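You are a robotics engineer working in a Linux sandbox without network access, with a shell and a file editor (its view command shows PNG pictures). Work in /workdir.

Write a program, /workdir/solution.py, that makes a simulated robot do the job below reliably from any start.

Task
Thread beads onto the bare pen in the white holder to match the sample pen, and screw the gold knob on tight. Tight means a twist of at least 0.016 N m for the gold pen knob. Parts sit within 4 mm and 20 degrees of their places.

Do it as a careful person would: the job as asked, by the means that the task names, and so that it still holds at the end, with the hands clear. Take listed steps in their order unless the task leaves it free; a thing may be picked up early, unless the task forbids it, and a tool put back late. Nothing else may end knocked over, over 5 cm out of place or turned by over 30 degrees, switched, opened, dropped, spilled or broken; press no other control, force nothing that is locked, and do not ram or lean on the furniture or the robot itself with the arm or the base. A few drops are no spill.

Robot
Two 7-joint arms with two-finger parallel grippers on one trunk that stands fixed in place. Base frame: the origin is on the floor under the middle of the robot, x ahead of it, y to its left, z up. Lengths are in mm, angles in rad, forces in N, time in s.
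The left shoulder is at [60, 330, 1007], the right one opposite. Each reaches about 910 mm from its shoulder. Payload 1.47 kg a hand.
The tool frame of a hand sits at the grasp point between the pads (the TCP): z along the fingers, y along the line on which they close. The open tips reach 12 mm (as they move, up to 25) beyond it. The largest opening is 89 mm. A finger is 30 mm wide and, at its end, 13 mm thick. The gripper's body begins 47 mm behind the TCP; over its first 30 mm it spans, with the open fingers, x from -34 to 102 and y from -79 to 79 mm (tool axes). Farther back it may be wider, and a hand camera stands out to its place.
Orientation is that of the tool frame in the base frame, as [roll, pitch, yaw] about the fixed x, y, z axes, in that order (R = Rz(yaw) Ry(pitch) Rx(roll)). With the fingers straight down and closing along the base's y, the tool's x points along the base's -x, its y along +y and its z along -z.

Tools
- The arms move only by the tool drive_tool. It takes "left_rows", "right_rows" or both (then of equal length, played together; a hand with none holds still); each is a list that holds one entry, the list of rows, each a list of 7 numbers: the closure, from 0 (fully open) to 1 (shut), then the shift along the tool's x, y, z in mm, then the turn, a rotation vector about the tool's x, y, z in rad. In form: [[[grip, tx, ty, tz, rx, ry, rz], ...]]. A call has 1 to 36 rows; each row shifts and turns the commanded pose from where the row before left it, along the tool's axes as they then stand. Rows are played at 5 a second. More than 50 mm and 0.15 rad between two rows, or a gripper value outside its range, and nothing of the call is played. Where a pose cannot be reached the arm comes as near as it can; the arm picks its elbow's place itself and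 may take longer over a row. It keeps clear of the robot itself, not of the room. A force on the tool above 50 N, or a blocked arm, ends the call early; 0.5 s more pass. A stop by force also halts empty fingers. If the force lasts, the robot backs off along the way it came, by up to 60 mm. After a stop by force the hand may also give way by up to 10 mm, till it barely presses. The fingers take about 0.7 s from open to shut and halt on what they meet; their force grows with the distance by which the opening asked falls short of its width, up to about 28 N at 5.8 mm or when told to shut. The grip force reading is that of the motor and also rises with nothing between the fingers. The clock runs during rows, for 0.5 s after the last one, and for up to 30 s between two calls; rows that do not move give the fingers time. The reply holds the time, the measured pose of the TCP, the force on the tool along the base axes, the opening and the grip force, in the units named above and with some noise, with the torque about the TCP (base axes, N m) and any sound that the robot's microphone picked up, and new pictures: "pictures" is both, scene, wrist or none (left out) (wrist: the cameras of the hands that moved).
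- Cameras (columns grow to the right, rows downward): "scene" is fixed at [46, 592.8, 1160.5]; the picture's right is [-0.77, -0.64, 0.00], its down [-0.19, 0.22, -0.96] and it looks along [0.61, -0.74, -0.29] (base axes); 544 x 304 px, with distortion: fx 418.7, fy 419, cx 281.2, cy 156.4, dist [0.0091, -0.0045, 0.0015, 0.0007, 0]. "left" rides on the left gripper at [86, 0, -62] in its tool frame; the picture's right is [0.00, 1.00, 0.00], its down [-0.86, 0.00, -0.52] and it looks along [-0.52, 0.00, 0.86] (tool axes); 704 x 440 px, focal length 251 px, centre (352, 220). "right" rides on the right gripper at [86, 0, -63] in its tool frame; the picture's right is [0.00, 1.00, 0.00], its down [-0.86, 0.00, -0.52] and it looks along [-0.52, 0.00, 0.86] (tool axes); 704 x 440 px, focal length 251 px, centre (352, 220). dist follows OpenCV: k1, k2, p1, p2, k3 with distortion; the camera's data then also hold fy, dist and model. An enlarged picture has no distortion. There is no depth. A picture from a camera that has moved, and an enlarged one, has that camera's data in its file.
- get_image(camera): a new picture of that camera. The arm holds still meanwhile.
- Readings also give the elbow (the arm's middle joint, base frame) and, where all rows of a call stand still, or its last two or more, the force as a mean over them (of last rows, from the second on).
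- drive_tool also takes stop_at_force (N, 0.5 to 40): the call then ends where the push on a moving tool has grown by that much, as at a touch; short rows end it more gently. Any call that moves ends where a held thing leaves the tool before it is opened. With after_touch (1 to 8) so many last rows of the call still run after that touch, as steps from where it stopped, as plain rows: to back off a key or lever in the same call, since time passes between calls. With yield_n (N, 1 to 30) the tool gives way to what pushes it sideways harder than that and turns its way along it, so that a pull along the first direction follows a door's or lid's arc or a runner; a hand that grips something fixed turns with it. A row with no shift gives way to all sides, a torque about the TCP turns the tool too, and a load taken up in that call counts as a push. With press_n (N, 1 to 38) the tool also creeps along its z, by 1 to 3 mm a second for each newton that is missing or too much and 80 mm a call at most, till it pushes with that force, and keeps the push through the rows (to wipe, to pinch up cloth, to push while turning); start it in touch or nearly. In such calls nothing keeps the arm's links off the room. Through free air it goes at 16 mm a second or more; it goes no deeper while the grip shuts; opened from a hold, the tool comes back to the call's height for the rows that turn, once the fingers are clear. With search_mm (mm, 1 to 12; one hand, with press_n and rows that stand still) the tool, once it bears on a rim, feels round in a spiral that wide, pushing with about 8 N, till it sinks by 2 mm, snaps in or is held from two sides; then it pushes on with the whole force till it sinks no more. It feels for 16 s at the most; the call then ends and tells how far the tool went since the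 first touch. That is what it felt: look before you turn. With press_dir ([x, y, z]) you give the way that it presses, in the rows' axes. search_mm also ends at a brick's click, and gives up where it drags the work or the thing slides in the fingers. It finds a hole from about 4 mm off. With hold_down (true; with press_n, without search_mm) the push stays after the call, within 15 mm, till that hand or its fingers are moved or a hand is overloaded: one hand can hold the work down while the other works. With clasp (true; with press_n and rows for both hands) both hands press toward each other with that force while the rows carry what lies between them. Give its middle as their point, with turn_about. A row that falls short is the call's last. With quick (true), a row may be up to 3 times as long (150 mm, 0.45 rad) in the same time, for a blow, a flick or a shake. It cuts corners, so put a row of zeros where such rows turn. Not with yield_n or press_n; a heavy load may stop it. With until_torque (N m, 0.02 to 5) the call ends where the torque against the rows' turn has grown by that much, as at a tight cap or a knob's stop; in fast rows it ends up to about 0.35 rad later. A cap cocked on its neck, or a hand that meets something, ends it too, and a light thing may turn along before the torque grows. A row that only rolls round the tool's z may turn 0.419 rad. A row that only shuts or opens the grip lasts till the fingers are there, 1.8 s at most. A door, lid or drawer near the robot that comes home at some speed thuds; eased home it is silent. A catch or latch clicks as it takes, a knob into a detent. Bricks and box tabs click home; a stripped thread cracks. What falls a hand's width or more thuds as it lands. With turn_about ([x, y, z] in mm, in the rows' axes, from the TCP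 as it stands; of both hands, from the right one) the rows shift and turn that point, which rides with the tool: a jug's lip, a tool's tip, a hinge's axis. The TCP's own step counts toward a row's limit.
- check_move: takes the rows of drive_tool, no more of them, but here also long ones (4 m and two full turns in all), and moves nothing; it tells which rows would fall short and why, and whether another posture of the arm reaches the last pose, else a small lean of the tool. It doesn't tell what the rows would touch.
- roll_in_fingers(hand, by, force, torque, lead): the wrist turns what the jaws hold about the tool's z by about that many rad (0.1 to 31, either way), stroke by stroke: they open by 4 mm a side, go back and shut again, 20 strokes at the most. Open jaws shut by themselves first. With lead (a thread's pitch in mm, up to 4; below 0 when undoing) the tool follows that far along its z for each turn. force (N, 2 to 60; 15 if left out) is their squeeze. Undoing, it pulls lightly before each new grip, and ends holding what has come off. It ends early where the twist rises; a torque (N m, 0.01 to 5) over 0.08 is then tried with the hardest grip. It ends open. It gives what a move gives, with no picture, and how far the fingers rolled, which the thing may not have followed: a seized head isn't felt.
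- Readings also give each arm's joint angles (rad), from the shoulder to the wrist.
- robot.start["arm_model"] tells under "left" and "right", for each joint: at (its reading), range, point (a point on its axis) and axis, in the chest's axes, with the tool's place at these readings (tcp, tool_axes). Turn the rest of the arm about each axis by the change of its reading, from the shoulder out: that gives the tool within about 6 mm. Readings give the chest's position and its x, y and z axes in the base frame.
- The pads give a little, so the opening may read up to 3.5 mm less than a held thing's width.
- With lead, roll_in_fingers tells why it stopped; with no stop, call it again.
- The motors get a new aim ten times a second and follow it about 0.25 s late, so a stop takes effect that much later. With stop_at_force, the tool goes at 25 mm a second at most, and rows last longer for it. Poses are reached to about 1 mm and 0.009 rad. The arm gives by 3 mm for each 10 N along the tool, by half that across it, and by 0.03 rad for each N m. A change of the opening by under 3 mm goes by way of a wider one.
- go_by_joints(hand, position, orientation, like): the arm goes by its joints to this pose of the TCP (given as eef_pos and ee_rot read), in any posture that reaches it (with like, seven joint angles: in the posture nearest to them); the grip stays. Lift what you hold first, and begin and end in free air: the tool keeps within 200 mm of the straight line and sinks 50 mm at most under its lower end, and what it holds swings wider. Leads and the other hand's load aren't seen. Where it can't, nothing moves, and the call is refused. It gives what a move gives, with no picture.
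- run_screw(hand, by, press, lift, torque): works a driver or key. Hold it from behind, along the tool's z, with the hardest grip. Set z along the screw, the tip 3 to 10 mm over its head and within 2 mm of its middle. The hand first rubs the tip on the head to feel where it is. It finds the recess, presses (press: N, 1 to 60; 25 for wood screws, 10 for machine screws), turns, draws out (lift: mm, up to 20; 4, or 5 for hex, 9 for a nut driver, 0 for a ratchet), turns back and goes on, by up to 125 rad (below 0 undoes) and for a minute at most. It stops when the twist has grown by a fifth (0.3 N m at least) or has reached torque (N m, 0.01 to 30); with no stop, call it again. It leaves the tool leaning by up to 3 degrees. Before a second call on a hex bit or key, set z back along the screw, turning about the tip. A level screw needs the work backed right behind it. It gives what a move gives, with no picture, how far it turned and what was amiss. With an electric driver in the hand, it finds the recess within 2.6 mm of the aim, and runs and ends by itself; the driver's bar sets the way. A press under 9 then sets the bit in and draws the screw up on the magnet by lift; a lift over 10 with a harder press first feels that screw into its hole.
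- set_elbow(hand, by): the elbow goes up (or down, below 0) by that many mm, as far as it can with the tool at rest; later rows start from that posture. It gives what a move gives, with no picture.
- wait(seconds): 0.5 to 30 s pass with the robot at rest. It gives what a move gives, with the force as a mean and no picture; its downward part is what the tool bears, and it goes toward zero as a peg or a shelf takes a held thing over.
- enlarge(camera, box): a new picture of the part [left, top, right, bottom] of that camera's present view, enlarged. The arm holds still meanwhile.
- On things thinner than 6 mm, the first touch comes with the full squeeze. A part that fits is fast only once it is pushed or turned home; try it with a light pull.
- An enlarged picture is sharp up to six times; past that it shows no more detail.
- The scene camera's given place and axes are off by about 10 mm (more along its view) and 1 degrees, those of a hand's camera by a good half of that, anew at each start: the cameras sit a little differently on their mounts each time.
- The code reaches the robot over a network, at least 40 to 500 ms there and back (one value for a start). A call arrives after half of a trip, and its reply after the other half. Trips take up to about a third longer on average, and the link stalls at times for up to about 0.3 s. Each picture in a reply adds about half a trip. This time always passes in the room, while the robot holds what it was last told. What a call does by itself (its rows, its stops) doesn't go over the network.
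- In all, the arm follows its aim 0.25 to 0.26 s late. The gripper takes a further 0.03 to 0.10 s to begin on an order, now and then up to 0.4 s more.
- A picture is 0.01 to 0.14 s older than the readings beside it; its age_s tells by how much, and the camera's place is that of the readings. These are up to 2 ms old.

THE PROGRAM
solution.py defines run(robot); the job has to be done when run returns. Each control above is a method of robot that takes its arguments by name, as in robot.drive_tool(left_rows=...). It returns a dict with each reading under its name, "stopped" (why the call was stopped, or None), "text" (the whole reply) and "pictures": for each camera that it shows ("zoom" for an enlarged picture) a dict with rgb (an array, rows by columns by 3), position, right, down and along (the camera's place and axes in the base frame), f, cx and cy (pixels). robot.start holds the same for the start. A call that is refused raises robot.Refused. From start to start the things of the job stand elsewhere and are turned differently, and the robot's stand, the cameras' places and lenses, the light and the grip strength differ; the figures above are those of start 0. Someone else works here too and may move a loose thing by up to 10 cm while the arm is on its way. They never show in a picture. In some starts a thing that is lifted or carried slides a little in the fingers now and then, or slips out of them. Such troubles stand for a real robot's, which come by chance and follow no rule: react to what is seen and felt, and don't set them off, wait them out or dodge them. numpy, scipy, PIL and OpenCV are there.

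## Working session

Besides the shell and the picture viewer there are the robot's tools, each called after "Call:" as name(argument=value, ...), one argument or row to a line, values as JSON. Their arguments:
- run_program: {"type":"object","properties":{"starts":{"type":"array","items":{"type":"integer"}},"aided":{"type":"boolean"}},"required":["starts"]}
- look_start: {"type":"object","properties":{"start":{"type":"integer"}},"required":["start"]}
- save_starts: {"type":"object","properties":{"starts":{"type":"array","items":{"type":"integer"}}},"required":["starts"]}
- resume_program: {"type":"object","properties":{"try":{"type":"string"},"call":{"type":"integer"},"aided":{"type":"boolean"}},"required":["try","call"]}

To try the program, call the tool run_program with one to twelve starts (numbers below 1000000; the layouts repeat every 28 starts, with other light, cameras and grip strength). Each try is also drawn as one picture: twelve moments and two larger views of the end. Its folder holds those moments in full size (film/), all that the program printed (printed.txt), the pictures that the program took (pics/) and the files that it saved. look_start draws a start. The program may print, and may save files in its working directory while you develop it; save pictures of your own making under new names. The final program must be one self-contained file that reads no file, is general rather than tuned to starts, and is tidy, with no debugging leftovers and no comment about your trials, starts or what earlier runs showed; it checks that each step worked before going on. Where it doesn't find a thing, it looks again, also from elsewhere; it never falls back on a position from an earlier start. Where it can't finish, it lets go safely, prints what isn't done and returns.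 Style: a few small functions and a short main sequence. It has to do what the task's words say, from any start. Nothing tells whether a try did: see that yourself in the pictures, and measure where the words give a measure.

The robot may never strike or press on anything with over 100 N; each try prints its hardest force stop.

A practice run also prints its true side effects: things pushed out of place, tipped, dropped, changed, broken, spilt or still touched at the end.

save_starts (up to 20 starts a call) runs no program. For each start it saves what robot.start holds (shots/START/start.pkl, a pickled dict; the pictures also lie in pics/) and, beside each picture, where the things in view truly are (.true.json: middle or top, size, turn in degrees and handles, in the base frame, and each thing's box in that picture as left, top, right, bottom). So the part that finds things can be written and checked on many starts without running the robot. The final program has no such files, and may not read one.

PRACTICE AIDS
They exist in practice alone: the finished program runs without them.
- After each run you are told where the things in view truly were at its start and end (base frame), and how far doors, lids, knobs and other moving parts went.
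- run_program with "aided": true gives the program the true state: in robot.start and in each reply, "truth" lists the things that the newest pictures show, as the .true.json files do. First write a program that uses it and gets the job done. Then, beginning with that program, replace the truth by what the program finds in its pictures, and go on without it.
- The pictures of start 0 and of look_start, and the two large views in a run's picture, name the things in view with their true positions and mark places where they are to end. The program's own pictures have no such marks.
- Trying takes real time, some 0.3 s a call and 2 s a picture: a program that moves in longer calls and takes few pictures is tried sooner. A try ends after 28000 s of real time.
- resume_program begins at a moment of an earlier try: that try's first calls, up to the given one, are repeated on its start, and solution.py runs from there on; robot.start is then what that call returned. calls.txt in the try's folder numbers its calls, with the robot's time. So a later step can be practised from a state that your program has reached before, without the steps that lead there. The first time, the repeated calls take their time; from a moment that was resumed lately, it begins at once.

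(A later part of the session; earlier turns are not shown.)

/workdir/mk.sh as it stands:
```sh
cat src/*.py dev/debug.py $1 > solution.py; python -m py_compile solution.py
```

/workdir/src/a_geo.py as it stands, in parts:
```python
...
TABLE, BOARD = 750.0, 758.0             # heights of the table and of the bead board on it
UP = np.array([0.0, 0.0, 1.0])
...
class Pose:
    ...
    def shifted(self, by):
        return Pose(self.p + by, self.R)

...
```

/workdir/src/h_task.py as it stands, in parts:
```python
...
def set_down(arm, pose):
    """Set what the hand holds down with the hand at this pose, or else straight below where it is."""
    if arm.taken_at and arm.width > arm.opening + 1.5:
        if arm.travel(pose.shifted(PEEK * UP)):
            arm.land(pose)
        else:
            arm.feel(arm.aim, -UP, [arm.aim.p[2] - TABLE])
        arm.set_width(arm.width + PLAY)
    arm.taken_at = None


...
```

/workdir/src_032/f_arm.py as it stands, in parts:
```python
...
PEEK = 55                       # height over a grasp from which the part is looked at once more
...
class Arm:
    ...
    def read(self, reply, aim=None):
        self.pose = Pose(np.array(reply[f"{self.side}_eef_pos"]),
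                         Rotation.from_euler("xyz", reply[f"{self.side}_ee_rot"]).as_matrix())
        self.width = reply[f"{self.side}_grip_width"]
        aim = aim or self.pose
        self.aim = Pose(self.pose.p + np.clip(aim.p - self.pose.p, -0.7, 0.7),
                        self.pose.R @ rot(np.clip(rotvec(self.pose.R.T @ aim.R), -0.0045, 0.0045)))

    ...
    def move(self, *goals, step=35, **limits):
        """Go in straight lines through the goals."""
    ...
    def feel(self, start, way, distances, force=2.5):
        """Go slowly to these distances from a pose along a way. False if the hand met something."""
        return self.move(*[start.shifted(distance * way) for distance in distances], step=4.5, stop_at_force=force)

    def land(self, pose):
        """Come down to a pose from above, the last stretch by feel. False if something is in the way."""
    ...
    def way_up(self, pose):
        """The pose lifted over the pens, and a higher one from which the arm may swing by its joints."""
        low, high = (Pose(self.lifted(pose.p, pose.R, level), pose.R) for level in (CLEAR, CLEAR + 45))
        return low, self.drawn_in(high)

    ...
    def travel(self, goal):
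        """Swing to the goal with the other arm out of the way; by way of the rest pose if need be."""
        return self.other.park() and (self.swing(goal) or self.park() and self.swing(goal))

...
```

```bash
cd /workdir && cat src/d_fit.py src/e_find.py dev/debug.py; cat lg.py
```

```text
# ---------------------------------------------------------------- fitting shapes to pictures

def edge_score(shape, view, p, R, blur, toll=0.0, creases=True):
    """For many poses at once: the length (mm) of the shape's visible edges that the picture bears out, less a toll."""
    sight = np.einsum("nij,ni->nj", R, view.eye - p)
    one, other = (sight @ side.T - (side * shape.ends[:, 0]).sum(1) for side in shape.sides)
    facing = np.minimum(one, other) > 0.25 * length(sight)[:, None]
    pose, edge = np.nonzero((one * other < 0) | (facing & shape.crease & creases))
    pixels = view.pixels(p[pose, None] + shape.ends[edge] @ R[pose].transpose(0, 2, 1))
    run = (pixels[:, 1] - pixels[:, 0]) @ [1, 1j] + 1e-9
    seen = sample(view.edges(blur), pixels.mean(1)) @ [1, 1j]
    gain = ((seen * np.conj(run) / run).real - toll) * abs(run)
    return np.bincount(pose, gain, len(p)) * ((p - view.eye) @ view.axes[:, 2]) / view.f


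def fit_of(shape, views, blur):
    return lambda p, R: sum(edge_score(shape, view, p, R, blur) for view in views) / len(views)


def climb(score, p, R, shift, turn, rounds=12, brood=24):
    """Improve each of the poses by a random search that narrows to a fifth of the given steps."""
    for scale in np.geomspace(1, 0.2, rounds):
        steps = scale * rng.normal(size=(len(p), brood, 6)) * (rng.random((len(p), brood, 6)) < 0.6)
        steps[:, 0] = 0
        new_p = (p[:, None] + steps[..., :3] * shift).reshape(-1, 3)
        new_R = rot((steps[..., 3:] * turn).reshape(-1, 3)) @ np.repeat(R, brood, 0)
        values = score(new_p, new_R).reshape(-1, brood)
        chosen = values.argmax(1) + brood * np.arange(len(p))
        p, R = new_p[chosen], new_R[chosen]
    return p, R, values.max(1)


def best(count, p, R, values):
    order = np.argsort(-values)[:count]
    return p[order], R[order]


def winner(p, R, values):
    return Pose(p[values.argmax()], R[values.argmax()]), values.max()


def spun(count):
    return rot(rng.uniform(0, 2 * np.pi, (count, 1)) * UP)


def locate(kind, view, place, strictness):
    """The pose of a part that lies about this place; None if it is not there. Only beads are taken to lean."""
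    coarse, middle, fine = (fit_of(kind.shape, [view], blur) for blur in (6, 2, 1))
    free = UP if kind is KNOB else np.ones(3)
    lying = spun(500) @ rot([np.pi / 2, 0, 0]) if kind is KNOB else Rotation.random(500, rng).as_matrix()
    turns = np.r_[spun(300), lying]
    p = place + rng.uniform(-4, 4, (len(turns), 3)) * [1, 1, 0]
    p, R = best(2, *climb(coarse, *best(12, p, turns, coarse(p, turns)), [1.5, 1.5, 0], 0.25 * free, 7))
    p, R = np.r_[p, p[0] + rng.normal(0, 0.3, (len(turns), 3))], np.r_[R, turns]
    p, R = best(4, *climb(middle, *best(16, p, R, middle(p, R)), [0.6, 0.6, 0], 0.2 * free, 7))
    R = np.r_[R, rot([[0, 0, np.pi / 2], [0, 0, -np.pi / 2]]) @ R[0]]
    p, R = np.tile(p[[0, 1, 2, 3, 0, 0]], (2, 1)), np.r_[R, R @ rot([np.pi, 0, 0])]
    p, R = best(5, *climb(middle, p, R, [0.6, 0.6, 0], 0.2 * free, 6, 16))
    pose, value = winner(*climb(fine, p, R, [0.4, 0.4, 0], 0.07 * free, 10, 16))
    inside = pose.p + 0.7 * kind.shape.points[::7] @ pose.R.T
    colour = np.mean(likeness(sample(view.light, view.pixels(inside)), kind.colour) ** 0.25)
    vivid = length(tint(np.array(kind.colour))) > 0.2
    outline = edge_score(kind.shape, view, pose.p[None], pose.R[None], 1, creases=False)[0] / kind.shape.radius
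    note('locate', kind.name, value / kind.shape.radius, colour, outline)
    distinct = colour > 0.45 if vivid else colour > 0.67 and outline > 2.45 * strictness ** 0.5
    return pose if distinct and value > 4.3 * strictness * kind.shape.radius else None


def at_rest(kind, sightings, board):
    """The pose of a lying part from (view, pose) pairs: set level, and as high as the lines of sight agree."""
    def joint(shift, R):
        return sum(edge_score(kind.shape, view, pose.p + shift, R, 2) for view, pose in sightings)

    turns = np.array([pose.R for _, pose in sightings])
    if kind is not KNOB:
        turns = np.r_[turns, Rotation.random(600, rng).as_matrix()]
    shifts = np.zeros((len(turns), 3))
    seeds = best(6, shifts, turns, joint(shifts, turns))
    R = winner(*climb(joint, *seeds, 0.2, 0.12 * (UP if kind is KNOB else 1)))[0].R
    upright = abs(R[2, 2])
    if not 0.26 < upright < 0.94:
        R = turn_onto(R[:, 2], unit(R[:, 2] * (UP if upright > 0.5 else 1 - UP))) @ R
    supports = np.r_[TABLE, BOARD:BOARD + 30]
    middles = supports[:, None] - (kind.shape.points @ R[2]).min()
    places = np.array([view.eye + (pose.p - view.eye) * (middles - view.eye[2]) / (pose.p - view.eye)[2]
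                       for view, pose in sightings])
    usual = TABLE if off_board(board, places[-1, 1], -3 if upright > 0.94 else 4) > 0 else BOARD
    doubt = length(places[0] - places[-1]) + 2 * (supports != usual) + (supports > BOARD)
    return Pose(places[-1, doubt.argmin()], R)


def follow(kind, view, guess):
    """The pose of a held part that is expected near the guess; its axis is changed only on clear evidence."""
    ray = unit(guess.p - view.eye)

    def near_guess(blur):
        return lambda p, R: (edge_score(kind.shape, view, p, R, blur, 0.25 / blur ** 0.5)
                             - 0.5 * length(p - guess.p) - 2 * ((p - guess.p) @ ray) ** 2)

    def search(turn):
        spread = rng.normal(size=(2, 1200, 3)) * rng.random((2, 1200, 1))
        p, R = guess.p + 4 * np.cross(ray, spread[0]), rot(0.4 * turn * spread[1]) @ guess.R
        p, R = best(4, *climb(near_guess(4), *best(12, p, R, near_guess(4)(p, R)), 0.8, 0.15 * turn, 8))
        return winner(*climb(near_guess(1.5), p, R, 0.35, 0.06 * turn))

    (level, value), (tilted, more) = search(UP), search(np.ones(3))
    note('follow', kind.name, value, more - value, np.degrees(length(tilted.axis - level.axis)))
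    return tilted if more > min(value + 15, 2.3 * value + 1) and length(tilted.axis - level.axis) > 0.17 else level


def rod_tip(views, pen):
    """The rod's tip where both of two close views show it, or None."""
    def support(blur):
        def score(p, R):
            end, past = (np.array([edge_score(shape, view, p, R, blur) for view in views]) for shape in (ROD_END, PAST_ROD))
            return np.sqrt(np.maximum(end - np.maximum(past, 0), 0).prod(0)) * (1 - 0.04 * length(p - pen.at(TIP_Z)))
        return score

    p = pen.at(TIP_Z) + grid(*[np.arange(-8, 8.1, 0.6)] * 2, np.arange(-4, 4.1, 1.6))
    R = np.tile(pen.R, (len(p), 1, 1))
    p, R = best(6, *climb(support(3), *best(20, p, R, support(4)(p, R)), [0.4, 0.4, 1], 0, 6))
    pose, value = winner(*climb(support(1.2), p, R, [0.2, 0.2, 0.6], 0))
    note('rod_tip', value)
    return pose.p if value > 3 else None


def track(pen, views):
    """The pose of the finished pen after it has moved a little or turned clockwise; None if its knob is not seen."""
    def at_knob(blur):
        def score(p, R):
            off = p - pen.at(KNOB_Z)
            return fit_of(KNOB.shape, views, blur)(p, R) * (1 - 0.01 * length(off)) - 0.2 * (off @ pen.axis) ** 2
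        return score

    def whole(blur):
        return lambda p, R: fit_of(FINISHED_PEN, views, blur)(p - KNOB_Z * R[..., 2], R)

    p, R = pen.at(KNOB_Z) + grid(*[np.arange(-15, 15.1, 1)] * 2, [0]), np.tile(pen.R, (31 ** 2, 1, 1))
    free = np.array([1, 1, 2.5 * (length(views[0].eye - views[1].eye) > 50)])   # the height shows only from two sides
    p, R = best(3, *climb(at_knob(2), *best(12, p, R, at_knob(3)(p, R)), 0.6 * free, 0, 6))
    knob, value = winner(*climb(at_knob(1), p, R, 0.25 * free, 0, 8))
    R = turn_onto(pen.axis, unit(knob.p - pen.p)) @ pen.R @ rot(rng.uniform(-1.1, 0.3, (1500, 1)) * UP)
    p, R = np.tile(knob.p, (1500, 1)), rot(rng.normal(0, 0.02, (1500, 3)) * (1 - UP)) @ R
    p, R = best(3, *climb(whole(2), *best(12, p, R, whole(4)(p, R)), 0, [0.01, 0.01, 0.05], 6))
    pose, more = winner(*climb(whole(1), p, R, 0, [0.003, 0.003, 0.02], 8))
    note('track', value / KNOB.shape.radius, more)
    return pose.shifted(-KNOB_Z * pose.axis) if value > 2 * KNOB.shape.radius else None


def beads_on(pen, view, top):
    """The kinds of the beads on a pen from the bottom up to a height, read as bands of colour on its near side."""
    toward = unit(np.cross(pen.axis, np.cross(view.eye - pen.p, pen.axis)))
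    frame = np.array([np.cross(pen.axis, toward), toward, pen.axis])
    strip = grid(np.arange(-4, 4.1), [7], np.arange(COLLAR_Z + 3, top, 0.5)).reshape(9, -1, 3)
    light = sample(view.light, view.pixels(pen.p + strip @ frame))
    labels = np.argmax([likeness(light, kind.colour).mean(0) for kind in BEADS], 0)
    bands = [k for k, run in groupby(cv2.medianBlur(np.uint8([labels]), 5)[0]) if len(list(run)) >= 7]
    return [BEADS[k] for k, _ in groupby(bands)]


# ---------------------------------------------------------------- finding things on the table

class TopView:
    """Several views laid onto a level plane; only what lies in that plane comes out sharp."""
    STEP = 1.5

    def __init__(self, views, height, wider=0):
        self.plane = table_points(self.STEP, height, wider)
        layers = np.array([sample(view.light, view.pixels(self.plane), np.nan) for view in views])
        seen = np.isfinite(layers[..., :1])
        weights = seen * np.array([unit(view.eye - self.plane)[..., 2:] ** 4 for view in views], np.float32)
        self.field = sum(w * np.nan_to_num(edge_field(layer)) for w, layer in zip(weights, layers)) / (weights.sum(0) + 0.1)
        layers.sort(0)
        count = seen.sum(0, keepdims=True)
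        self.light = np.nan_to_num(sum(np.take_along_axis(layers, k, 0)[0] for k in ((count - 1) // 2, count // 2)) / 2)

    def outline(self, corners, blur=1.0):
        """For each place, how well the polygon (corners as complex numbers) round it follows edges."""
        reach = int(abs(corners).max() / self.STEP) + 4
        kernel = np.zeros((2 * reach + 1, 2 * reach + 1), complex)
        for start, end in zip(corners, np.roll(corners, 1)):
            line = np.linspace(start, end, int(abs(end - start) * 2) + 1) / self.STEP
            direction = np.exp(2j * (np.pi / 2 - np.angle(end - start)))
            np.add.at(kernel, (np.int32(line.real + reach + 0.5), np.int32(line.imag + reach + 0.5)), direction)
        kernel /= abs(kernel).sum()
        return sum(cv2.filter2D(self.field[..., k], -1, cv2.GaussianBlur(part, (0, 0), blur), borderType=0)
                   for k, part in enumerate((kernel.real, kernel.imag)))

    def peaks(self, scores, count, apart):
        """The highest peaks of a stack of score maps: their places, layers and scores."""
        score = np.max(scores, 0)
        around = np.ones((2 * int(apart / self.STEP) + 1,) * 2)
        i, j = np.nonzero((score == cv2.dilate(score, around)) & (score > 0))
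        order = np.argsort(-score[i, j])[:count]
        i, j = i[order], j[order]
        return self.plane[i, j], np.argmax(scores, 0)[i, j], score[i, j]

    def rectangles(self, half, turns, count):
        """The likeliest places and turns of a rectangle with these half sides."""
        corners = np.array([[1, 1], [-1, 1], [-1, -1], [1, -1]]) * half @ [1, 1j]
        p, layer, _ = self.peaks([self.outline(corners * np.exp(1j * turn)) for turn in turns], count, 35)
        return p, rot(turns[layer, None] * UP)


def find_board(views):
    p, R = TopView(views, BOARD).rectangles(BOARD_HALF, np.radians(np.arange(-20, 20, 1)), 1)
    return Pose(p[0], R[0])


def fit_pen(filled, views, p, R):
    """The pose of a pen whose holder's top lies at p, upright or leaning, and how well the views bear it out."""
    rough, fine = (fit_of(pen_shape(filled), views, blur) for blur in (2, 1))
    leaning = rot(grid(*[np.arange(-0.3, 0.31, 0.05)] * 2, [0])) @ R
    seeds = p - 22 * leaning[:, :, 2], leaning
    seeds = best(1, *climb(rough, *best(3, *seeds, rough(*seeds)), 2.5, 0.03, 8))
    p, R, values = climb(fine, *seeds, 1, 0.012)
    return winner(p, R, values + 3 * fit_of(pen_shape(filled, holder=False), views, 1)(p, R))


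def find_pens(views, filled):
    """The pen in the white holder, with beads up to a height, and the sample pen in the dark one."""
    top = TopView(views, BOARD + 20)
    p, R = top.rectangles((35, 35), np.radians(np.arange(0, 90, 5)), 7)
    poses, values = zip(*[fit_pen(filled, views, *place) for place in zip(p, R)])
    dark, white = sorted(np.argsort(values)[-2:],
                         key=lambda i: np.median(top.light[length((top.plane - p[i])[..., :2]) < 33]))
    return poses[white], fit_pen(FULL, views, p[dark], R[dark])[0]


def spots(kind, views, tops, board, spread):
    """Where this kind of part may lie, within about so far of the board; the likeliest place first."""
    circle = kind.shape.radius * 0.9 * np.exp(2j * np.pi * np.arange(24) / 24)
    near = np.exp(-(off_board(board, tops[0].plane) / spread) ** 2)
    colour = np.array([cv2.GaussianBlur(likeness(top.light, kind.colour), (0, 0), 2) * near for top in tops])
    p, layer, score = tops[0].peaks([top.outline(circle) for top in tops] * colour, 40, 8)
    p[:, 2] = np.array([top.plane[0, 0, 2] for top in tops])[layer]
    p = p[score > 0.25 * score[0]]
    weight = sample(colour.max(0), (p - tops[0].plane[0, 0])[:, 1::-1] / TopView.STEP)
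    p, _, values = climb(fit_of(kind.shape, views, 0.7), p, spun(len(p)), 2, [0, 0, 0.4], 7, 10)
    return p[np.argsort(-values * weight)]


# ======== development hooks
import pickle, time, traceback
np.set_printoptions(precision=2, suppress=True, linewidth=200)
_LOG, _F, _S = [], open('debug.txt', 'w'), dict(t=0, truth={}, n=0)
def _fmt(x): return f'{x:.2f}' if isinstance(x, float) else str(x)
def note(*a): print(f"[{_S['n']} {_S['t']:.0f}s]", *map(_fmt, a), file=_F, flush=True)
class _Robot:
    def __init__(s, r): s.r, s.start, s.Refused = r, r.start, r.Refused
    def __getattr__(s, name):
        def call(**k):
            try: r = getattr(s.r, name)(**k)
            except s.Refused as e: note('REFUSED', name, str(e)[:200], k if name == 'go_by_joints' else ''); raise
            _S['n'] += 1; _S['t'] = r.get('time_s', _S['t'])
            for t in r.get('truth') or []:
                if 'size' in t: _S['truth'][t['name']] = t
            extra = [l for l in r['text'].split('\n') if any(w in l for w in ('sound', 'heard', 'short', 'microphone'))]
            if name == 'drive_tool':
                side = 'left' if 'left_rows' in k else 'right'; _S['last'] = r
                if r['stopped']: note('   stopped', str(r['stopped'])[:70], np.array(r[side + '_force']), np.array(r[side + '_moment']))
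            if extra: note('   text', extra)
            for side in ('left', 'right'):
                q = r.get(side + '_joint angles')
                if q:
                    odd = abs(q[4]) > 1.5 or q[5] < -0.3 or abs(q[2]) > 1.0
                    if odd and name in ('drive_tool', 'go_by_joints') and q != _S.get('q' + side) and (k.get('hand') == side or side + '_rows' in k) and not k.get('quick') and length(np.array(q) - _S.get('q' + side, 0)) > 0.25: note('   posture', side, np.array(q), 'z', r[side + '_eef_pos'][2]); _S['q' + side] = q
            return r
        return call
def _keep(v): return dict(png=v.png, eye=v.eye, axes=v.axes, f=v.f, centre=v.centre, grey=v.grey, n=v.n)
_vi = View.__init__
def _init(s, picture, mount=np.zeros(6), grey=np.zeros(3)):
    _vi(s, picture, mount, grey); s.grey = grey; s.n = _S['n']; s.rgb = picture['rgb']
View.__init__ = _init
View.png = property(lambda s: cv2.imencode('.png', s.rgb)[1])
def _plain(x):
    if isinstance(x, View): return _keep(x)
    if isinstance(x, Pose): return ('pose', x.p, x.R)
    if isinstance(x, Kind): return x.name
    if isinstance(x, (list, tuple)): return [_plain(y) for y in x]
    return x
def _show(x):
    if isinstance(x, Pose): return f'{x.p} ax{x.axis}'
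    if isinstance(x, (list, tuple)): return ' '.join(_show(y) for y in x)
    if isinstance(x, Kind): return x.name[:3]
    return _fmt(x)
def _wrap(name, keep=True):
    f = globals()[name]
    def g(*a):
        r = f(*a); tr = ''
        key = 'bare pen stand' if name in ('rod_tip', 'track') else a[0].name.replace('gold', 'gold pen') if isinstance(a[0], Kind) else None
        if key in _S['truth']: t = _S['truth'][key]; tr = f"TRUE {t['centre']} tilt {t['tilt']}"
        if name == 'track' and r and tr:
            k = _S['truth']['gold pen knob']; yaw = np.degrees(np.arctan2(r.R[1, 0], r.R[0, 0]))
            note('  track knob', r.at(KNOB_Z).round(1), 'err', (r.at(KNOB_Z) - k['centre']).round(1), 'tilt', float(np.degrees(np.arccos(min(1, r.axis[2])))), t['tilt'], 'yaw', t['yaw'], 'err', float((yaw - t['yaw'] + 45) % 90 - 45), 'kyaw', k['yaw'])
        else: note('  ' + name, '->', _show(r), tr)
        if keep: _LOG.append((name, _plain(a), _plain(r), _S['truth'].get(key)))
        return r
    globals()[name] = g
for _n in ('locate', 'follow', 'rod_tip', 'beads_on', 'track'): _wrap(_n)
for _n in ('at_rest', 'find_pens', 'find_board'): _wrap(_n, False)
_sw = Arm.set_width
def _set_width(s, w):
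    _sw(s, w)
    if w < 16.1: note('   width', s.side, w, '->', s.width, _S['last'][s.side + '_gripper_force'], np.array(_S['last'][s.side + '_force']), 'at', s.pose.p)
Arm.set_width = _set_width
_pl = Arm.play
def _play(s, rows, goal, **k):
    ok = _pl(s, rows, goal, **k)
    if not ok and not _S['last']['stopped']: note('   OFF', s.side, s.pose.p - goal.p, float(angle_between(s.pose.R, goal.R)))
    return ok
Arm.play = _play
_sv = Desk.survey
def _survey(s, *a, **k):
    note('SURVEY', k); _sv(s, *a, **k); note('  spots', {k.name[:3]: p[0].round().tolist() for k, p in s.spots.items()}, [a.mount for a in s.arms])
Desk.survey = _survey
_run = run
def run(robot):
    try: _run(_Robot(robot))
    except Exception: note(traceback.format_exc()); print(traceback.format_exc()[-600:])
    note('END'); pickle.dump(_LOG, open('log.pkl', 'wb'))
import sys,re
# compact log: lg.py run [from_call [to_call]] 
run=sys.argv[1]; a=int(sys.argv[2]) if len(sys.argv)>2 else 0; b=int(sys.argv[3]) if len(sys.argv)>3 else 10**6
skip=('cheapest','find_board','spots')
for l in open(f'runs/{run}/debug.txt'):
    m=re.match(r'\[(\d+) (\d+)s\]\s*(.*)',l)
    if not m: print(l.rstrip()); continue
    n=int(m[1]); t=m[3]
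    if not a<=n<=b or t.startswith(skip): continue
    t=re.sub(r'stopped stopped in (row \d+) \((\w)\w+ hand\): the (\w+).*?(\[.*)',r'STOP \1 \2 \3 \4',t)
    t=re.sub(r'(\d\.\d)\d+',r'\1',t) if not t.startswith(('stroke','STOP')) and 'ax[' not in t and 'held' not in t else t
    t=re.sub(r'\s+',' ',t).replace('[ ','[').replace(' ]',']').replace('.0,',',').replace('.0]',']').replace(' bead','').replace('round ','').replace('hexagon ','')
    print(n,t[:170])
```

```bash
cd /workdir && cp -r src src_038 && python - <<'EOF'
s=open('src/h_task.py').read()
old='''    """Set what the hand holds down with the hand at this pose, or else straight below where it is."""
    if arm.taken_at and arm.width > arm.opening + 1.5:
        if arm.travel(pose.shifted(PEEK * UP)):
            arm.land(pose)
        else:
            arm.feel(arm.aim, -UP, [arm.aim.p[2] - TABLE])
'''
new='''    """Set what the hand holds down with the hand at this pose, or else by feel where it was taken."""
    if arm.taken_at and arm.width > arm.opening + 1.5:
        if arm.travel(pose.shifted(PEEK * UP)):
            arm.land(pose)
        else:
            arm.move(arm.way_up(arm.aim)[0], arm.way_up(Pose(arm.taken_at.p, arm.aim.R))[0])
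            arm.feel(arm.aim, -UP, [arm.aim.p[2] - TABLE])
'''
assert old in s
open('src/h_task.py','w').write(s.replace(old,new))
EOF
sh mk.sh
```

```text
(no output)
```

Call:
run_program(
  starts=[140,141,142,143,144,145,146,147,148,149,150,151],
)

```text
start 140: the program ran to its end; ended at 715 s after 404 calls; force stops 0; side effects: none; picture: runs/039_start140/film.png
truly, at the start (base frame, mm): bare pen stand middle [665.0, -40.0, 844.0], turned -88.0 degrees; blue hexagon bead middle [613.0, 132.0, 763.0], turned -123.0 degrees; white round bead middle [587.0, 37.0, 764.0], turned -81.0 degrees; purple flower bead middle [683.0, 251.0, 754.0], turned 32.0 degrees; green cube bead middle [694.0, 208.0, 756.0], turned -122.0 degrees; red barrel bead middle [746.0, -13.0, 764.0], turned -62.0 degrees; yellow star bead middle [571.0, -198.0, 761.0], turned 104.0 degrees; pink round bead middle [623.0, 209.0, 757.0], turned 136.0 degrees; gold pen knob middle [552.0, -136.0, 758.0], turned -92.0 degrees; black round bead middle [602.0, 81.0, 765.0], turned -65.0 degrees
truly, at the end (base frame, mm): bare pen stand middle [663.0, -36.0, 844.0], turned -89.0 degrees; blue hexagon bead middle [663.0, -36.0, 847.0], turned -124.0 degrees; white round bead middle [663.0, -36.0, 859.0], turned -140.0 degrees; purple flower bead middle [664.0, -36.0, 869.0], turned 25.0 degrees; green cube bead middle [664.0, -36.0, 880.0], turned -118.0 degrees; red barrel bead middle [663.0, -36.0, 893.0], turned -35.0 degrees; yellow star bead middle [662.0, -35.0, 904.0], turned -125.0 degrees; pink round bead middle [663.0, -36.0, 915.0], turned 161.0 degrees; gold pen knob middle [663.0, -36.0, 932.0], turned 65.0 degrees
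truly, parts that move: top left drawer slides from 0 (shut) to 360 (open) mm: 0 at the start, 0 to 0 on the way, 0 at the end

start 141: the program ran to its end; ended at 748 s after 412 calls; force stops 0; side effects: none; picture: runs/039_start141/film.png
truly, at the start (base frame, mm): bare pen stand middle [613.0, -194.0, 844.0], turned -5.0 degrees; blue hexagon bead middle [587.0, -37.0, 763.0], turned -47.0 degrees; white round bead middle [664.0, -289.0, 756.0], turned 151.0 degrees; purple flower bead middle [616.0, 218.0, 754.0], turned -97.0 degrees; green cube bead middle [740.0, 194.0, 756.0], turned -54.0 degrees; red barrel bead middle [758.0, 32.0, 764.0], turned 159.0 degrees; yellow star bead middle [765.0, -18.0, 762.0], turned -12.0 degrees; pink round bead middle [591.0, 155.0, 757.0], turned -128.0 degrees; gold pen knob middle [732.0, -104.0, 766.0], turned 120.0 degrees; black round bead middle [617.0, 22.0, 765.0], turned -68.0 degrees
truly, at the end (base frame, mm): bare pen stand middle [614.0, -192.0, 844.0], turned -8.0 degrees; blue hexagon bead middle [614.0, -192.0, 847.0], turned -82.0 degrees; white round bead middle [614.0, -192.0, 859.0], turned 165.0 degrees; purple flower bead middle [614.0, -192.0, 869.0], turned -140.0 degrees; green cube bead middle [614.0, -192.0, 880.0], turned -56.0 degrees; red barrel bead middle [614.0, -192.0, 893.0], turned 138.0 degrees; yellow star bead middle [613.0, -193.0, 904.0], turned -23.0 degrees; pink round bead middle [614.0, -192.0, 915.0], turned -157.0 degrees; gold pen knob middle [614.0, -192.0, 932.0], turned 125.0 degrees
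truly, parts that move: top left drawer slides from 0 (shut) to 360 (open) mm: 0 at the start, 0 to 0 on the way, 0 at the end; middle left drawer slides from 0 (shut) to 360 (open) mm: 0 at the start, 0 to 0 on the way, 0 at the end

start 142: the program ran to its end; ended at 852 s after 443 calls; force stops 0; side effects: none; picture: runs/039_start142/film.png
truly, at the start (base frame, mm): bare pen stand middle [645.0, -90.0, 844.0], turned -90.0 degrees; blue hexagon bead middle [687.0, 78.0, 763.0], turned 92.0 degrees; white round bead middle [558.0, -90.0, 764.0], turned -67.0 degrees; purple flower bead middle [629.0, 153.0, 754.0], turned -9.0 degrees; green cube bead middle [685.0, 195.0, 756.0], turned -92.0 degrees; red barrel bead middle [710.0, -62.0, 764.0], turned -111.0 degrees; yellow star bead middle [749.0, -11.0, 761.0], turned -56.0 degrees; pink round bead middle [573.0, 167.0, 757.0], turned 67.0 degrees; gold pen knob middle [600.0, -209.0, 766.0], turned 60.0 degrees; finished sample pen middle [696.0, -200.0, 849.0], turned -90.0 degrees; cream bead board middle [645.0, -70.0, 754.0], turned -90.0 degrees; black round bead middle [586.0, 34.0, 765.0], turned -67.0 degrees; orange cube bead middle [647.0, -17.0, 764.0], turned 25.0 degrees
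truly, at the end (base frame, mm): bare pen stand middle [646.0, -90.0, 844.0], turned -93.0 degrees; blue hexagon bead middle [646.0, -91.0, 847.0], turned 62.0 degrees; white round bead middle [646.0, -91.0, 859.0], turned -64.0 degrees; purple flower bead middle [646.0, -91.0, 869.0], turned -1.0 degrees; green cube bead middle [646.0, -91.0, 880.0], turned -130.0 degrees; red barrel bead middle [646.0, -91.0, 893.0], turned -67.0 degrees; yellow star bead middle [645.0, -91.0, 904.0], turned -22.0 degrees; pink round bead middle [646.0, -90.0, 915.0], turned 42.0 degrees; gold pen knob middle [646.0, -90.0, 932.0], turned 47.0 degrees
truly, parts that move: top left drawer slides from 0 (shut) to 360 (open) mm: 0 at the start, 0 to 0 on the way, 0 at the end

start 143: the program ran to its end; ended at 580 s after 424 calls; force stops 0; side effects: bead green on the floor; picture: runs/039_start143/film.png
truly, at the start (base frame, mm): bare pen stand middle [524.0, -124.0, 844.0], turned 103.0 degrees; blue hexagon bead middle [637.0, -83.0, 763.0], turned 154.0 degrees; white round bead middle [671.0, -23.0, 764.0], turned 31.0 degrees; purple flower bead middle [554.0, 148.0, 754.0], turned 47.0 degrees; green cube bead middle [499.0, 187.0, 756.0], turned -124.0 degrees; red barrel bead middle [511.0, -45.0, 764.0], turned -141.0 degrees; yellow star bead middle [478.0, -52.0, 762.0], turned -106.0 degrees; pink round bead middle [503.0, 230.0, 757.0], turned 170.0 degrees; gold pen knob middle [529.0, -243.0, 766.0], turned 161.0 degrees; black round bead middle [511.0, 21.0, 765.0], turned -64.0 degrees; finished sample pen middle [634.0, -206.0, 849.0], turned -87.0 degrees; orange cube bead middle [574.0, -26.0, 764.0], turned 28.0 degrees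; cream bead board middle [575.0, -79.0, 754.0], turned -87.0 degrees
truly, at the end (base frame, mm): bare pen stand middle [524.0, -124.0, 844.0], turned 103.0 degrees; blue hexagon bead middle [524.0, -124.0, 847.0], turned 163.0 degrees; white round bead middle [524.0, -125.0, 859.0], turned 33.0 degrees; purple flower bead middle [524.0, -125.0, 869.0], turned 42.0 degrees; green cube bead middle [223.0, 152.0, 6.0], turned -48.0 degrees; red barrel bead middle [511.0, -45.0, 764.0], turned -141.0 degrees; yellow star bead middle [478.0, -52.0, 762.0], turned -106.0 degrees; pink round bead middle [503.0, 230.0, 757.0], turned 170.0 degrees; gold pen knob middle [529.0, -243.0, 766.0], turned 161.0 degrees
truly, parts that move: top left drawer slides from 0 (shut) to 360 (open) mm: 0 at the start, 0 to 0 on the way, 0 at the end; middle left drawer slides from 0 (shut) to 360 (open) mm: 0 at the start, 0 to 0 on the way, 0 at the end
Not done: threading the beads and screwing the knob on (the green cube bead was not found).

start 144: the program ran to its end; ended at 1130 s after 587 calls; force stops 0; side effects: none; picture: runs/039_start144/film.png
truly, at the start (base frame, mm): bare pen stand middle [669.0, 4.0, 844.0], turned -89.0 degrees; blue hexagon bead middle [581.0, -14.0, 763.0], turned 19.0 degrees; white round bead middle [605.0, -218.0, 756.0], turned 177.0 degrees; purple flower bead middle [719.0, 270.0, 754.0], turned -43.0 degrees; green cube bead middle [573.0, 293.0, 756.0], turned -154.0 degrees; red barrel bead middle [726.0, 13.0, 764.0], turned -5.0 degrees; yellow star bead middle [531.0, -11.0, 754.0], turned 1.0 degrees; pink round bead middle [742.0, 181.0, 765.0], turned -47.0 degrees; gold pen knob middle [547.0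, 114.0, 759.0], turned 98.0 degrees; black round bead middle [607.0, 126.0, 765.0], turned -66.0 degrees
truly, at the end (base frame, mm): bare pen stand middle [672.0, 16.0, 844.0], turned -103.0 degrees; blue hexagon bead middle [673.0, 15.0, 847.0], turned -2.0 degrees; white round bead middle [673.0, 15.0, 859.0], turned -170.0 degrees; purple flower bead middle [673.0, 15.0, 869.0], turned -77.0 degrees; green cube bead middle [673.0, 15.0, 880.0], turned 156.0 degrees; red barrel bead middle [673.0, 15.0, 893.0], turned 21.0 degrees; yellow star bead middle [673.0, 14.0, 904.0], turned 34.0 degrees; pink round bead middle [673.0, 15.0, 915.0], turned -82.0 degrees; gold pen knob middle [672.0, 16.0, 932.0], turned 60.0 degrees
truly, parts that move: top left drawer slides from 0 (shut) to 360 (open) mm: 0 at the start, 0 to 0 on the way, 0 at the end; middle left drawer slides from 0 (shut) to 360 (open) mm: 0 at the start, 0 to 0 on the way, 0 at the end

start 145: the program ran to its end; ended at 801 s after 486 calls; force stops 0; side effects: none; picture: runs/039_start145/film.png
truly, at the start (base frame, mm): bare pen stand middle [777.0, 43.0, 844.0], turned 179.0 degrees; blue hexagon bead middle [723.0, 137.0, 763.0], turned 37.0 degrees; white round bead middle [694.0, -10.0, 764.0], turned -118.0 degrees; purple flower bead middle [681.0, 248.0, 754.0], turned -139.0 degrees; green cube bead middle [580.0, 279.0, 756.0], turned -33.0 degrees; red barrel bead middle [588.0, 49.0, 764.0], turned -106.0 degrees; yellow star bead middle [636.0, 36.0, 762.0], turned 28.0 degrees; pink round bead middle [596.0, 185.0, 765.0], turned -167.0 degrees; gold pen knob middle [570.0, -33.0, 766.0], turned -54.0 degrees; black round bead middle [601.0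, 138.0, 765.0], turned -67.0 degrees; finished sample pen middle [712.0, -95.0, 849.0], turned -90.0 degrees; cream bead board middle [660.0, 35.0, 754.0], turned -90.0 degrees; orange cube bead middle [662.0, 88.0, 764.0], turned 25.0 degrees; swatch card middle [850.0, 273.0, 751.0], turned -86.0 degrees
truly, at the end (base frame, mm): bare pen stand middle [771.0, 55.0, 844.0], turned 175.0 degrees; blue hexagon bead middle [771.0, 56.0, 847.0], turned -1.0 degrees; white round bead middle [771.0, 55.0, 859.0], turned -135.0 degrees; purple flower bead middle [772.0, 56.0, 869.0], turned -179.0 degrees; green cube bead middle [771.0, 55.0, 880.0], turned -90.0 degrees; red barrel bead middle [771.0, 55.0, 893.0], turned -125.0 degrees; yellow star bead middle [771.0, 54.0, 904.0], turned 3.0 degrees; pink round bead middle [772.0, 55.0, 915.0], turned 128.0 degrees; gold pen knob middle [771.0, 55.0, 933.0], turned -30.0 degrees
truly, parts that move: top left drawer slides from 0 (shut) to 360 (open) mm: 0 at the start, 0 to 0 on the way, 0 at the end

start 146: the program ran to its end; ended at 725 s after 457 calls; force stops 0; side effects: none; picture: runs/039_start146/film.png
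truly, at the start (base frame, mm): bare pen stand middle [676.0, 7.0, 844.0], turned -84.0 degrees; blue hexagon bead middle [604.0, -39.0, 763.0], turned 30.0 degrees; white round bead middle [578.0, -136.0, 764.0], turned -52.0 degrees; purple flower bead middle [649.0, 261.0, 754.0], turned 133.0 degrees; green cube bead middle [618.0, 200.0, 764.0], turned 27.0 degrees; red barrel bead middle [603.0, 145.0, 764.0], turned 129.0 degrees; yellow star bead middle [598.0, 24.0, 762.0], turned 163.0 degrees; pink round bead middle [531.0, 218.0, 758.0], turned 108.0 degrees; gold pen knob middle [563.0, 46.0, 766.0], turned -3.0 degrees; black round bead middle [568.0, 137.0, 765.0], turned -67.0 degrees; finished sample pen middle [678.0, -96.0, 849.0], turned -90.0 degrees; orange cube bead middle [629.0, 87.0, 764.0], turned 25.0 degrees; cream bead board middle [627.0, 34.0, 754.0], turned -90.0 degrees
truly, at the end (base frame, mm): bare pen stand middle [681.0, 10.0, 844.0], turned -93.0 degrees; blue hexagon bead middle [682.0, 9.0, 847.0], turned -2.0 degrees; white round bead middle [682.0, 9.0, 859.0], turned -47.0 degrees; purple flower bead middle [682.0, 10.0, 869.0], turned 103.0 degrees; green cube bead middle [682.0, 10.0, 880.0], turned -32.0 degrees; red barrel bead middle [682.0, 10.0, 893.0], turned 120.0 degrees; yellow star bead middle [682.0, 11.0, 904.0], turned 171.0 degrees; pink round bead middle [682.0, 10.0, 915.0], turned -26.0 degrees; gold pen knob middle [681.0, 10.0, 932.0], turned -3.0 degrees
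truly, parts that move: top left drawer slides from 0 (shut) to 360 (open) mm: 0 at the start, 0 to 0 on the way, 0 at the end

start 147: the program ran to its end; ended at 599 s after 400 calls; force stops 0; side effects: none; picture: runs/039_start147/film.png
truly, at the start (base frame, mm): bare pen stand middle [647.0, -53.0, 844.0], turned 77.0 degrees; blue hexagon bead middle [546.0, -26.0, 763.0], turned 77.0 degrees; white round bead middle [729.0, -1.0, 756.0], turned 157.0 degrees; purple flower bead middle [684.0, 122.0, 762.0], turned -161.0 degrees; green cube bead middle [606.0, 154.0, 764.0], turned 74.0 degrees; red barrel bead middle [531.0, -163.0, 764.0], turned 6.0 degrees; yellow star bead middle [713.0, 47.0, 761.0], turned -74.0 degrees; pink round bead middle [540.0, 201.0, 757.0], turned -24.0 degrees; gold pen knob middle [566.0, -158.0, 766.0], turned -15.0 degrees; black round bead middle [551.0, 88.0, 765.0], turned -67.0 degrees; orange cube bead middle [612.0, 38.0, 764.0], turned 25.0 degrees; cream bead board middle [610.0, -15.0, 754.0], turned -90.0 degrees; finished sample pen middle [662.0, -145.0, 849.0], turned -90.0 degrees
truly, at the end (base frame, mm): bare pen stand middle [647.0, -50.0, 844.0], turned 73.0 degrees; blue hexagon bead middle [647.0, -50.0, 847.0], turned 56.0 degrees; white round bead middle [647.0, -50.0, 859.0], turned 139.0 degrees; purple flower bead middle [647.0, -51.0, 869.0], turned -177.0 degrees; green cube bead middle [647.0, -50.0, 880.0], turned 55.0 degrees; red barrel bead middle [647.0, -50.0, 893.0], turned 19.0 degrees; yellow star bead middle [647.0, -50.0, 904.0], turned -154.0 degrees; pink round bead middle [647.0, -51.0, 915.0], turned -47.0 degrees; gold pen knob middle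 [647.0, -50.0, 932.0], turned -28.0 degrees
truly, parts that move: top left drawer slides from 0 (shut) to 360 (open) mm: 0 at the start, 0 to 0 on the way, 0 at the end

start 148: the program ran to its end; ended at 709 s after 447 calls; force stops 0; side effects: none; picture: runs/039_start148/film.png
truly, at the start (base frame, mm): bare pen stand middle [605.0, -151.0, 844.0], turned -92.0 degrees; blue hexagon bead middle [727.0, 3.0, 763.0], turned 123.0 degrees; white round bead middle [775.0, 15.0, 756.0], turned -136.0 degrees; purple flower bead middle [706.0, 274.0, 754.0], turned 142.0 degrees; green cube bead middle [750.0, 242.0, 756.0], turned -125.0 degrees; red barrel bead middle [634.0, -17.0, 764.0], turned -111.0 degrees; yellow star bead middle [701.0, -35.0, 762.0], turned 180.0 degrees; pink round bead middle [620.0, 247.0, 757.0], turned 53.0 degrees; gold pen knob middle [694.0, 76.0, 766.0], turned 61.0 degrees; black round bead middle [596.0, 121.0, 765.0], turned -68.0 degrees
truly, at the end (base frame, mm): bare pen stand middle [608.0, -151.0, 844.0], turned -101.0 degrees; blue hexagon bead middle [608.0, -151.0, 847.0], turned 97.0 degrees; white round bead middle [608.0, -152.0, 859.0], turned 153.0 degrees; purple flower bead middle [608.0, -151.0, 869.0], turned 101.0 degrees; green cube bead middle [608.0, -151.0, 880.0], turned -146.0 degrees; red barrel bead middle [608.0, -151.0, 893.0], turned -129.0 degrees; yellow star bead middle [608.0, -150.0, 904.0], turned 156.0 degrees; pink round bead middle [608.0, -151.0, 915.0], turned 9.0 degrees; gold pen knob middle [608.0, -151.0, 932.0], turned 34.0 degrees
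truly, parts that move: top left drawer slides from 0 (shut) to 360 (open) mm: 0 at the start, 0 to 0 on the way, 0 at the end

start 149: the program ran to its end; ended at 845 s after 531 calls; force stops 0; side effects: bead white on the floor; picture: runs/039_start149/film.png
truly, at the start (base frame, mm): bare pen stand middle [649.0, -44.0, 844.0], turned 176.0 degrees; blue hexagon bead middle [785.0, -36.0, 763.0], turned -159.0 degrees; white round bead middle [629.0, 45.0, 764.0], turned 142.0 degrees; purple flower bead middle [705.0, 302.0, 754.0], turned 84.0 degrees; green cube bead middle [762.0, 270.0, 756.0], turned 54.0 degrees; red barrel bead middle [628.0, 188.0, 764.0], turned 22.0 degrees; yellow star bead middle [733.0, -179.0, 754.0], turned 22.0 degrees; pink round bead middle [648.0, 290.0, 757.0], turned -118.0 degrees; gold pen knob middle [783.0, 58.0, 766.0], turned 94.0 degrees; finished sample pen middle [762.0, -95.0, 849.0], turned -90.0 degrees; cream bead board middle [710.0, 35.0, 754.0], turned -90.0 degrees; black round bead middle [651.0, 138.0, 765.0], turned -67.0 degrees; orange cube bead middle [712.0, 88.0, 764.0], turned 25.0 degrees
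truly, at the end (base frame, mm): bare pen stand middle [649.0, -44.0, 844.0], turned 176.0 degrees; blue hexagon bead middle [649.0, -44.0, 847.0], turned -154.0 degrees; white round bead middle [344.0, 21.0, 7.0], turned -121.0 degrees; purple flower bead middle [705.0, 302.0, 754.0], turned 84.0 degrees; green cube bead middle [762.0, 270.0, 756.0], turned 54.0 degrees; red barrel bead middle [628.0, 188.0, 764.0], turned 22.0 degrees; yellow star bead middle [733.0, -179.0, 754.0], turned 22.0 degrees; pink round bead middle [648.0, 290.0, 757.0], turned -118.0 degrees; gold pen knob middle [783.0, 58.0, 766.0], turned 94.0 degrees
truly, parts that move: top left drawer slides from 0 (shut) to 360 (open) mm: 0 at the start, 0 to 0 on the way, 0 at the end
Not done: threading the beads and screwing the knob on (the white round bead was not found).

start 150: the program ran to its end; ended at 97 s after 56 calls; force stops 0; side effects: none; picture: runs/039_start150/film.png
truly, at the start (base frame, mm): bare pen stand middle [731.0, 20.0, 841.0], turned -89.0 degrees; blue hexagon bead middle [697.0, 182.0, 763.0], turned 67.0 degrees; white round bead middle [511.0, -122.0, 764.0], turned 66.0 degrees; purple flower bead middle [567.0, 314.0, 754.0], turned 41.0 degrees; green cube bead middle [662.0, 259.0, 756.0], turned -40.0 degrees; red barrel bead middle [557.0, 1.0, 764.0], turned -22.0 degrees; yellow star bead middle [491.0, 26.0, 754.0], turned 175.0 degrees; pink round bead middle [613.0, 256.0, 757.0], turned 107.0 degrees; gold pen knob middle [596.0, -98.0, 766.0], turned -32.0 degrees; finished sample pen middle [662.0, -95.0, 849.0], turned -90.0 degrees; cream bead board middle [610.0, 35.0, 754.0], turned -90.0 degrees; orange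 cube bead middle [612.0, 88.0, 764.0], turned 25.0 degrees; black round bead middle [551.0, 138.0, 765.0], turned -67.0 degrees
truly, at the end (base frame, mm): bare pen stand middle [731.0, 20.0, 841.0], turned -89.0 degrees; blue hexagon bead middle [697.0, 182.0, 763.0], turned 67.0 degrees; white round bead middle [511.0, -122.0, 764.0], turned 66.0 degrees; purple flower bead middle [567.0, 314.0, 754.0], turned 41.0 degrees; green cube bead middle [662.0, 259.0, 756.0], turned -40.0 degrees; red barrel bead middle [557.0, 1.0, 764.0], turned -22.0 degrees; yellow star bead middle [491.0, 26.0, 754.0], turned 175.0 degrees; pink round bead middle [613.0, 256.0, 757.0], turned 107.0 degrees; gold pen knob middle [596.0, -98.0, 766.0], turned -32.0 degrees
truly, parts that move: top left drawer slides from 0 (shut) to 360 (open) mm: 0 at the start, 0 to 0 on the way, 0 at the end
Not done: threading the beads and screwing the knob on (no hand can reach the blue hexagon bead).

start 151: the program ran to its end; ended at 610 s after 399 calls; force stops 0; side effects: none; picture: runs/039_start151/film.png
truly, at the start (base frame, mm): bare pen stand middle [560.0, -35.0, 844.0], turned -90.0 degrees; blue hexagon bead middle [483.0, 22.0, 763.0], turned -29.0 degrees; white round bead middle [466.0, -125.0, 764.0], turned 26.0 degrees; purple flower bead middle [476.0, 200.0, 754.0], turned -107.0 degrees; green cube bead middle [658.0, 231.0, 756.0], turned 163.0 degrees; red barrel bead middle [643.0, 72.0, 764.0], turned 147.0 degrees; yellow star bead middle [496.0, 1.0, 762.0], turned 86.0 degrees; pink round bead middle [655.0, 168.0, 758.0], turned 40.0 degrees; gold pen knob middle [525.0, -139.0, 766.0], turned -70.0 degrees; black round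 bead middle [501.0, 88.0, 765.0], turned -67.0 degrees; orange cube bead middle [562.0, 38.0, 764.0], turned 25.0 degrees; cream bead board middle [560.0, -15.0, 754.0], turned -90.0 degrees; finished sample pen middle [612.0, -145.0, 849.0], turned -90.0 degrees
truly, at the end (base frame, mm): bare pen stand middle [556.0, -35.0, 844.0], turned -92.0 degrees; blue hexagon bead middle [555.0, -35.0, 847.0], turned -4.0 degrees; white round bead middle [556.0, -35.0, 859.0], turned 64.0 degrees; purple flower bead middle [556.0, -36.0, 869.0], turned -129.0 degrees; green cube bead middle [555.0, -36.0, 880.0], turned 130.0 degrees; red barrel bead middle [556.0, -35.0, 893.0], turned 126.0 degrees; yellow star bead middle [556.0, -35.0, 904.0], turned 106.0 degrees; pink round bead middle [555.0, -35.0, 915.0], turned -78.0 degrees; gold pen knob middle [556.0, -35.0, 932.0], turned -64.0 degrees
truly, parts that move: top left drawer slides from 0 (shut) to 360 (open) mm: 0 at the start, 0 to 0 on the way, 0 at the end; middle left drawer slides from 0 (shut) to 360 (open) mm: 0 at the start, 0 to 0 on the way, 0 at the end
```

```bash
cd /workdir; echo ==150; python lg.py 039_start150 | cut -c1-220; echo ==143; grep -n "green" runs/039_start143/debug.txt | head -5; python lg.py 039_start143 140 215 | cut -c1-200
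```

```text
==150
0 SURVEY {'pens': True}
35 find_pens -> [708.6 20.42 757.53] ax[0.24 -0.01 0.97] [659.75 -93.79 757.3] ax[0.01 -0.01 1.] 
39 beads_on -> blu whi pur gre red yel pin 
46 locate blue 10.4 0.8 4.8
46 locate -> [695.04 182.85 762.05] ax[0.06 0.06 -1.] 
46 at_rest -> [694.32 182.83 763.5] ax[0. 0. -1.] 
46 plan blue 1 cost 14.58 tilt 50.00 hold 2.60 held [-12.4 0. 20.92] roll -0.03
53 locate blue 11.3 0.9 4.8
53 locate -> [697.67 181.65 763.7] ax[0.02 -0.03 -1.] 
53 at_rest -> [697.85 181.43 755.5] ax[-0. -0. 1.] 
53 plan blue 0 cost inf tilt -20.00 hold -13.52 held [-12.4 0. 38.52] roll 0.75
56 END
==143
62:[140 216s] locate green cube bead 9.66 0.87924284 3.65
65:[140 216s] plan green cube bead 0 cost 4.26 tilt 5.00 hold 4.98 held [-8.   -0.   20.02] roll -0.24
67:[145 224s] locate green cube bead 7.25 0.8591465 4.22
70:[145 224s] plan green cube bead 0 cost 4.46 tilt 5.00 hold 4.98 held [-8.    0.   20.02] roll -0.29
75:[157 245s] locate green cube bead 0.19 0.123510316 0.07
140 locate green cube 9.6 0.8 3.6
140 locate -> [498.14 186.5 755.38] ax[-0.05 -0.05 1.] 
140 at_rest -> [497.88 186.95 756.5] ax[-0. -0. 1.] 
140 plan green cube 0 cost 4.26 tilt 5.00 hold 4.98 held [-8. -0. 20.02] roll -0.24
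145 locate green cube 7.2 0.8 4.2
145 locate -> [496.95 186.92 756.61] ax[-0.07 0.02 1.] 
145 at_rest -> [496.9 186.95 756.5] ax[-0. -0. 1.] 
145 plan green cube 0 cost 4.46 tilt 5.00 hold 4.98 held [-8. 0. 20.02] roll -0.29
148 width left 8 -> 12.8 14.3 [0. 0.2 -0.8] at [501.6 185.4 777.4]
149 text ['heard: thud']
150 text ['heard: thud, thud']
157 locate green cube 0.1 0.1 0.0
157 locate -> None 
157 SURVEY {'wider': 0}
194 locate green cube 4.2 0.0 1.1
194 locate -> None 
199 locate green cube 3.8 0.0 1.2
199 locate -> None 
204 locate green cube 3.7 0.0 0.1
204 locate -> None 
204 SURVEY {'wider': 250}
```

```bash
cd /workdir && python lg.py 039_start149 75 330 | cut -c1-180 | head -90
```

```text
77 locate white 8.1 0.9 4.1
77 locate -> [628.96 44.5 766.] ax[-0.01 -0. -1.] 
77 at_rest -> [629.74 44.02 764.] ax[-0. 0. -1.] 
77 plan white 1 cost 7.03 tilt 15.00 hold 4.00 held [-11. 0. 20.8] roll 0.31
84 locate white 7.6 0.8 3.8
84 locate -> [628.62 45.6 764.4] ax[0. -0. 1.] 
84 at_rest -> [628.5 45.46 764.] ax[0. 0. 1.] 
84 plan white 1 cost 7.15 tilt 15.00 hold 4.00 held [-11. -0. 20.8] roll 0.33
87 width right 9 -> 14.3 12.4 [-0.1 0.2 -0.1] at [631.7 50.1 787.6]
89 text ['heard: thud']
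90 text ['heard: thud']
91 STOP row 1 r held [-0.1 0.2 0.1] [0.01 0.03 -0.02]
101 locate white 1.7 0.8 0.1
101 locate -> None 
101 SURVEY {'wider': 0}
140 locate white 3.0 0.9 1.3
140 locate -> None 
145 locate white 3.8 0.8 1.1
145 locate -> None 
150 locate white 6.4 0.4 3.2
150 locate -> None 
155 locate white 5.3 0.8 1.4
155 locate -> None 
160 locate white 2.7 0.9 0.9
160 locate -> None 
165 locate white 2.9 0.4 0.7
165 locate -> None 
170 locate white 3.5 0.6 1.0
170 locate -> None 
170 SURVEY {'wider': 250}
213 locate white 3.1 0.8 1.2
213 locate -> None 
220 locate white 2.4 0.8 1.2
220 locate -> None 
225 locate white 2.1 0.5 0.0
225 locate -> None 
230 locate white 2.5 0.7 0.5
230 locate -> None 
237 locate white 5.4 0.8 1.5
237 locate -> None 
242 locate white 3.4 0.6 1.0
242 locate -> None 
249 locate white 5.4 0.9 2.0
249 locate -> None 
254 locate white 4.2 0.8 1.4
254 locate -> None 
254 SURVEY {'wider': 0}
291 locate white 3.1 0.8 1.1
291 locate -> None 
296 locate white 6.2 0.4 3.3
296 locate -> None 
301 locate white 4.1 0.8 1.3
301 locate -> None 
306 locate white 3.8 0.8 1.1
306 locate -> None 
311 locate white 2.8 0.9 1.0
311 locate -> None 
316 locate white 3.4 0.6 1.0
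316 locate -> None 
321 locate white 2.8 0.5 1.0
321 locate -> None 
326 locate white 1.5 0.9 0.1
326 locate -> None 
```

```bash
cd /workdir && sed -n 146,154p runs/039_start143/calls.txt | cut -c1-260; sed -n 86,94p runs/039_start149/calls.txt | cut -c1-260; ls runs/039_start143; for r in runs/0[23]*; do n=$(grep -c "thud\|held thing\|the held" $r/debug.txt 2>/dev/null); [ "$n" != "0" ] && echo -n "$(basename $r):$n "; done
```

```text
146 226.6 s drive_tool
147 229.0 s drive_tool
148 230.5 s drive_tool
149 233.3 s drive_tool
150 234.1 s go_by_joints
151 235.2 s wait
152 238.2 s drive_tool
153 240.1 s drive_tool
154 242.9 s go_by_joints
86 163.1 s drive_tool
87 164.3 s drive_tool
88 167.0 s drive_tool
89 168.6 s go_by_joints
90 169.9 s wait
91 170.9 s drive_tool
92 173.9 s go_by_joints
93 175.3 s wait
94 178.9 s go_by_joints
calls.txt
debug.txt
film
film.png
log.pkl
pics
printed.txt
solution.py
020_start1: 022_start10:3 022_start14:3 022_start27:1 023_start0:1 023_start10:2 027_start10:2 027_start17:3 027_start21:1 027_start4:1 031_start64:1 031_start66:2 031_start77:2 032_start71:6 032_start80:3 032_start93:2 034_start113:1 034_start116:1 034_start121:1 034_start126:2 036_start1:1 038_start1:1 039_start143:2 039_start149:3 
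```

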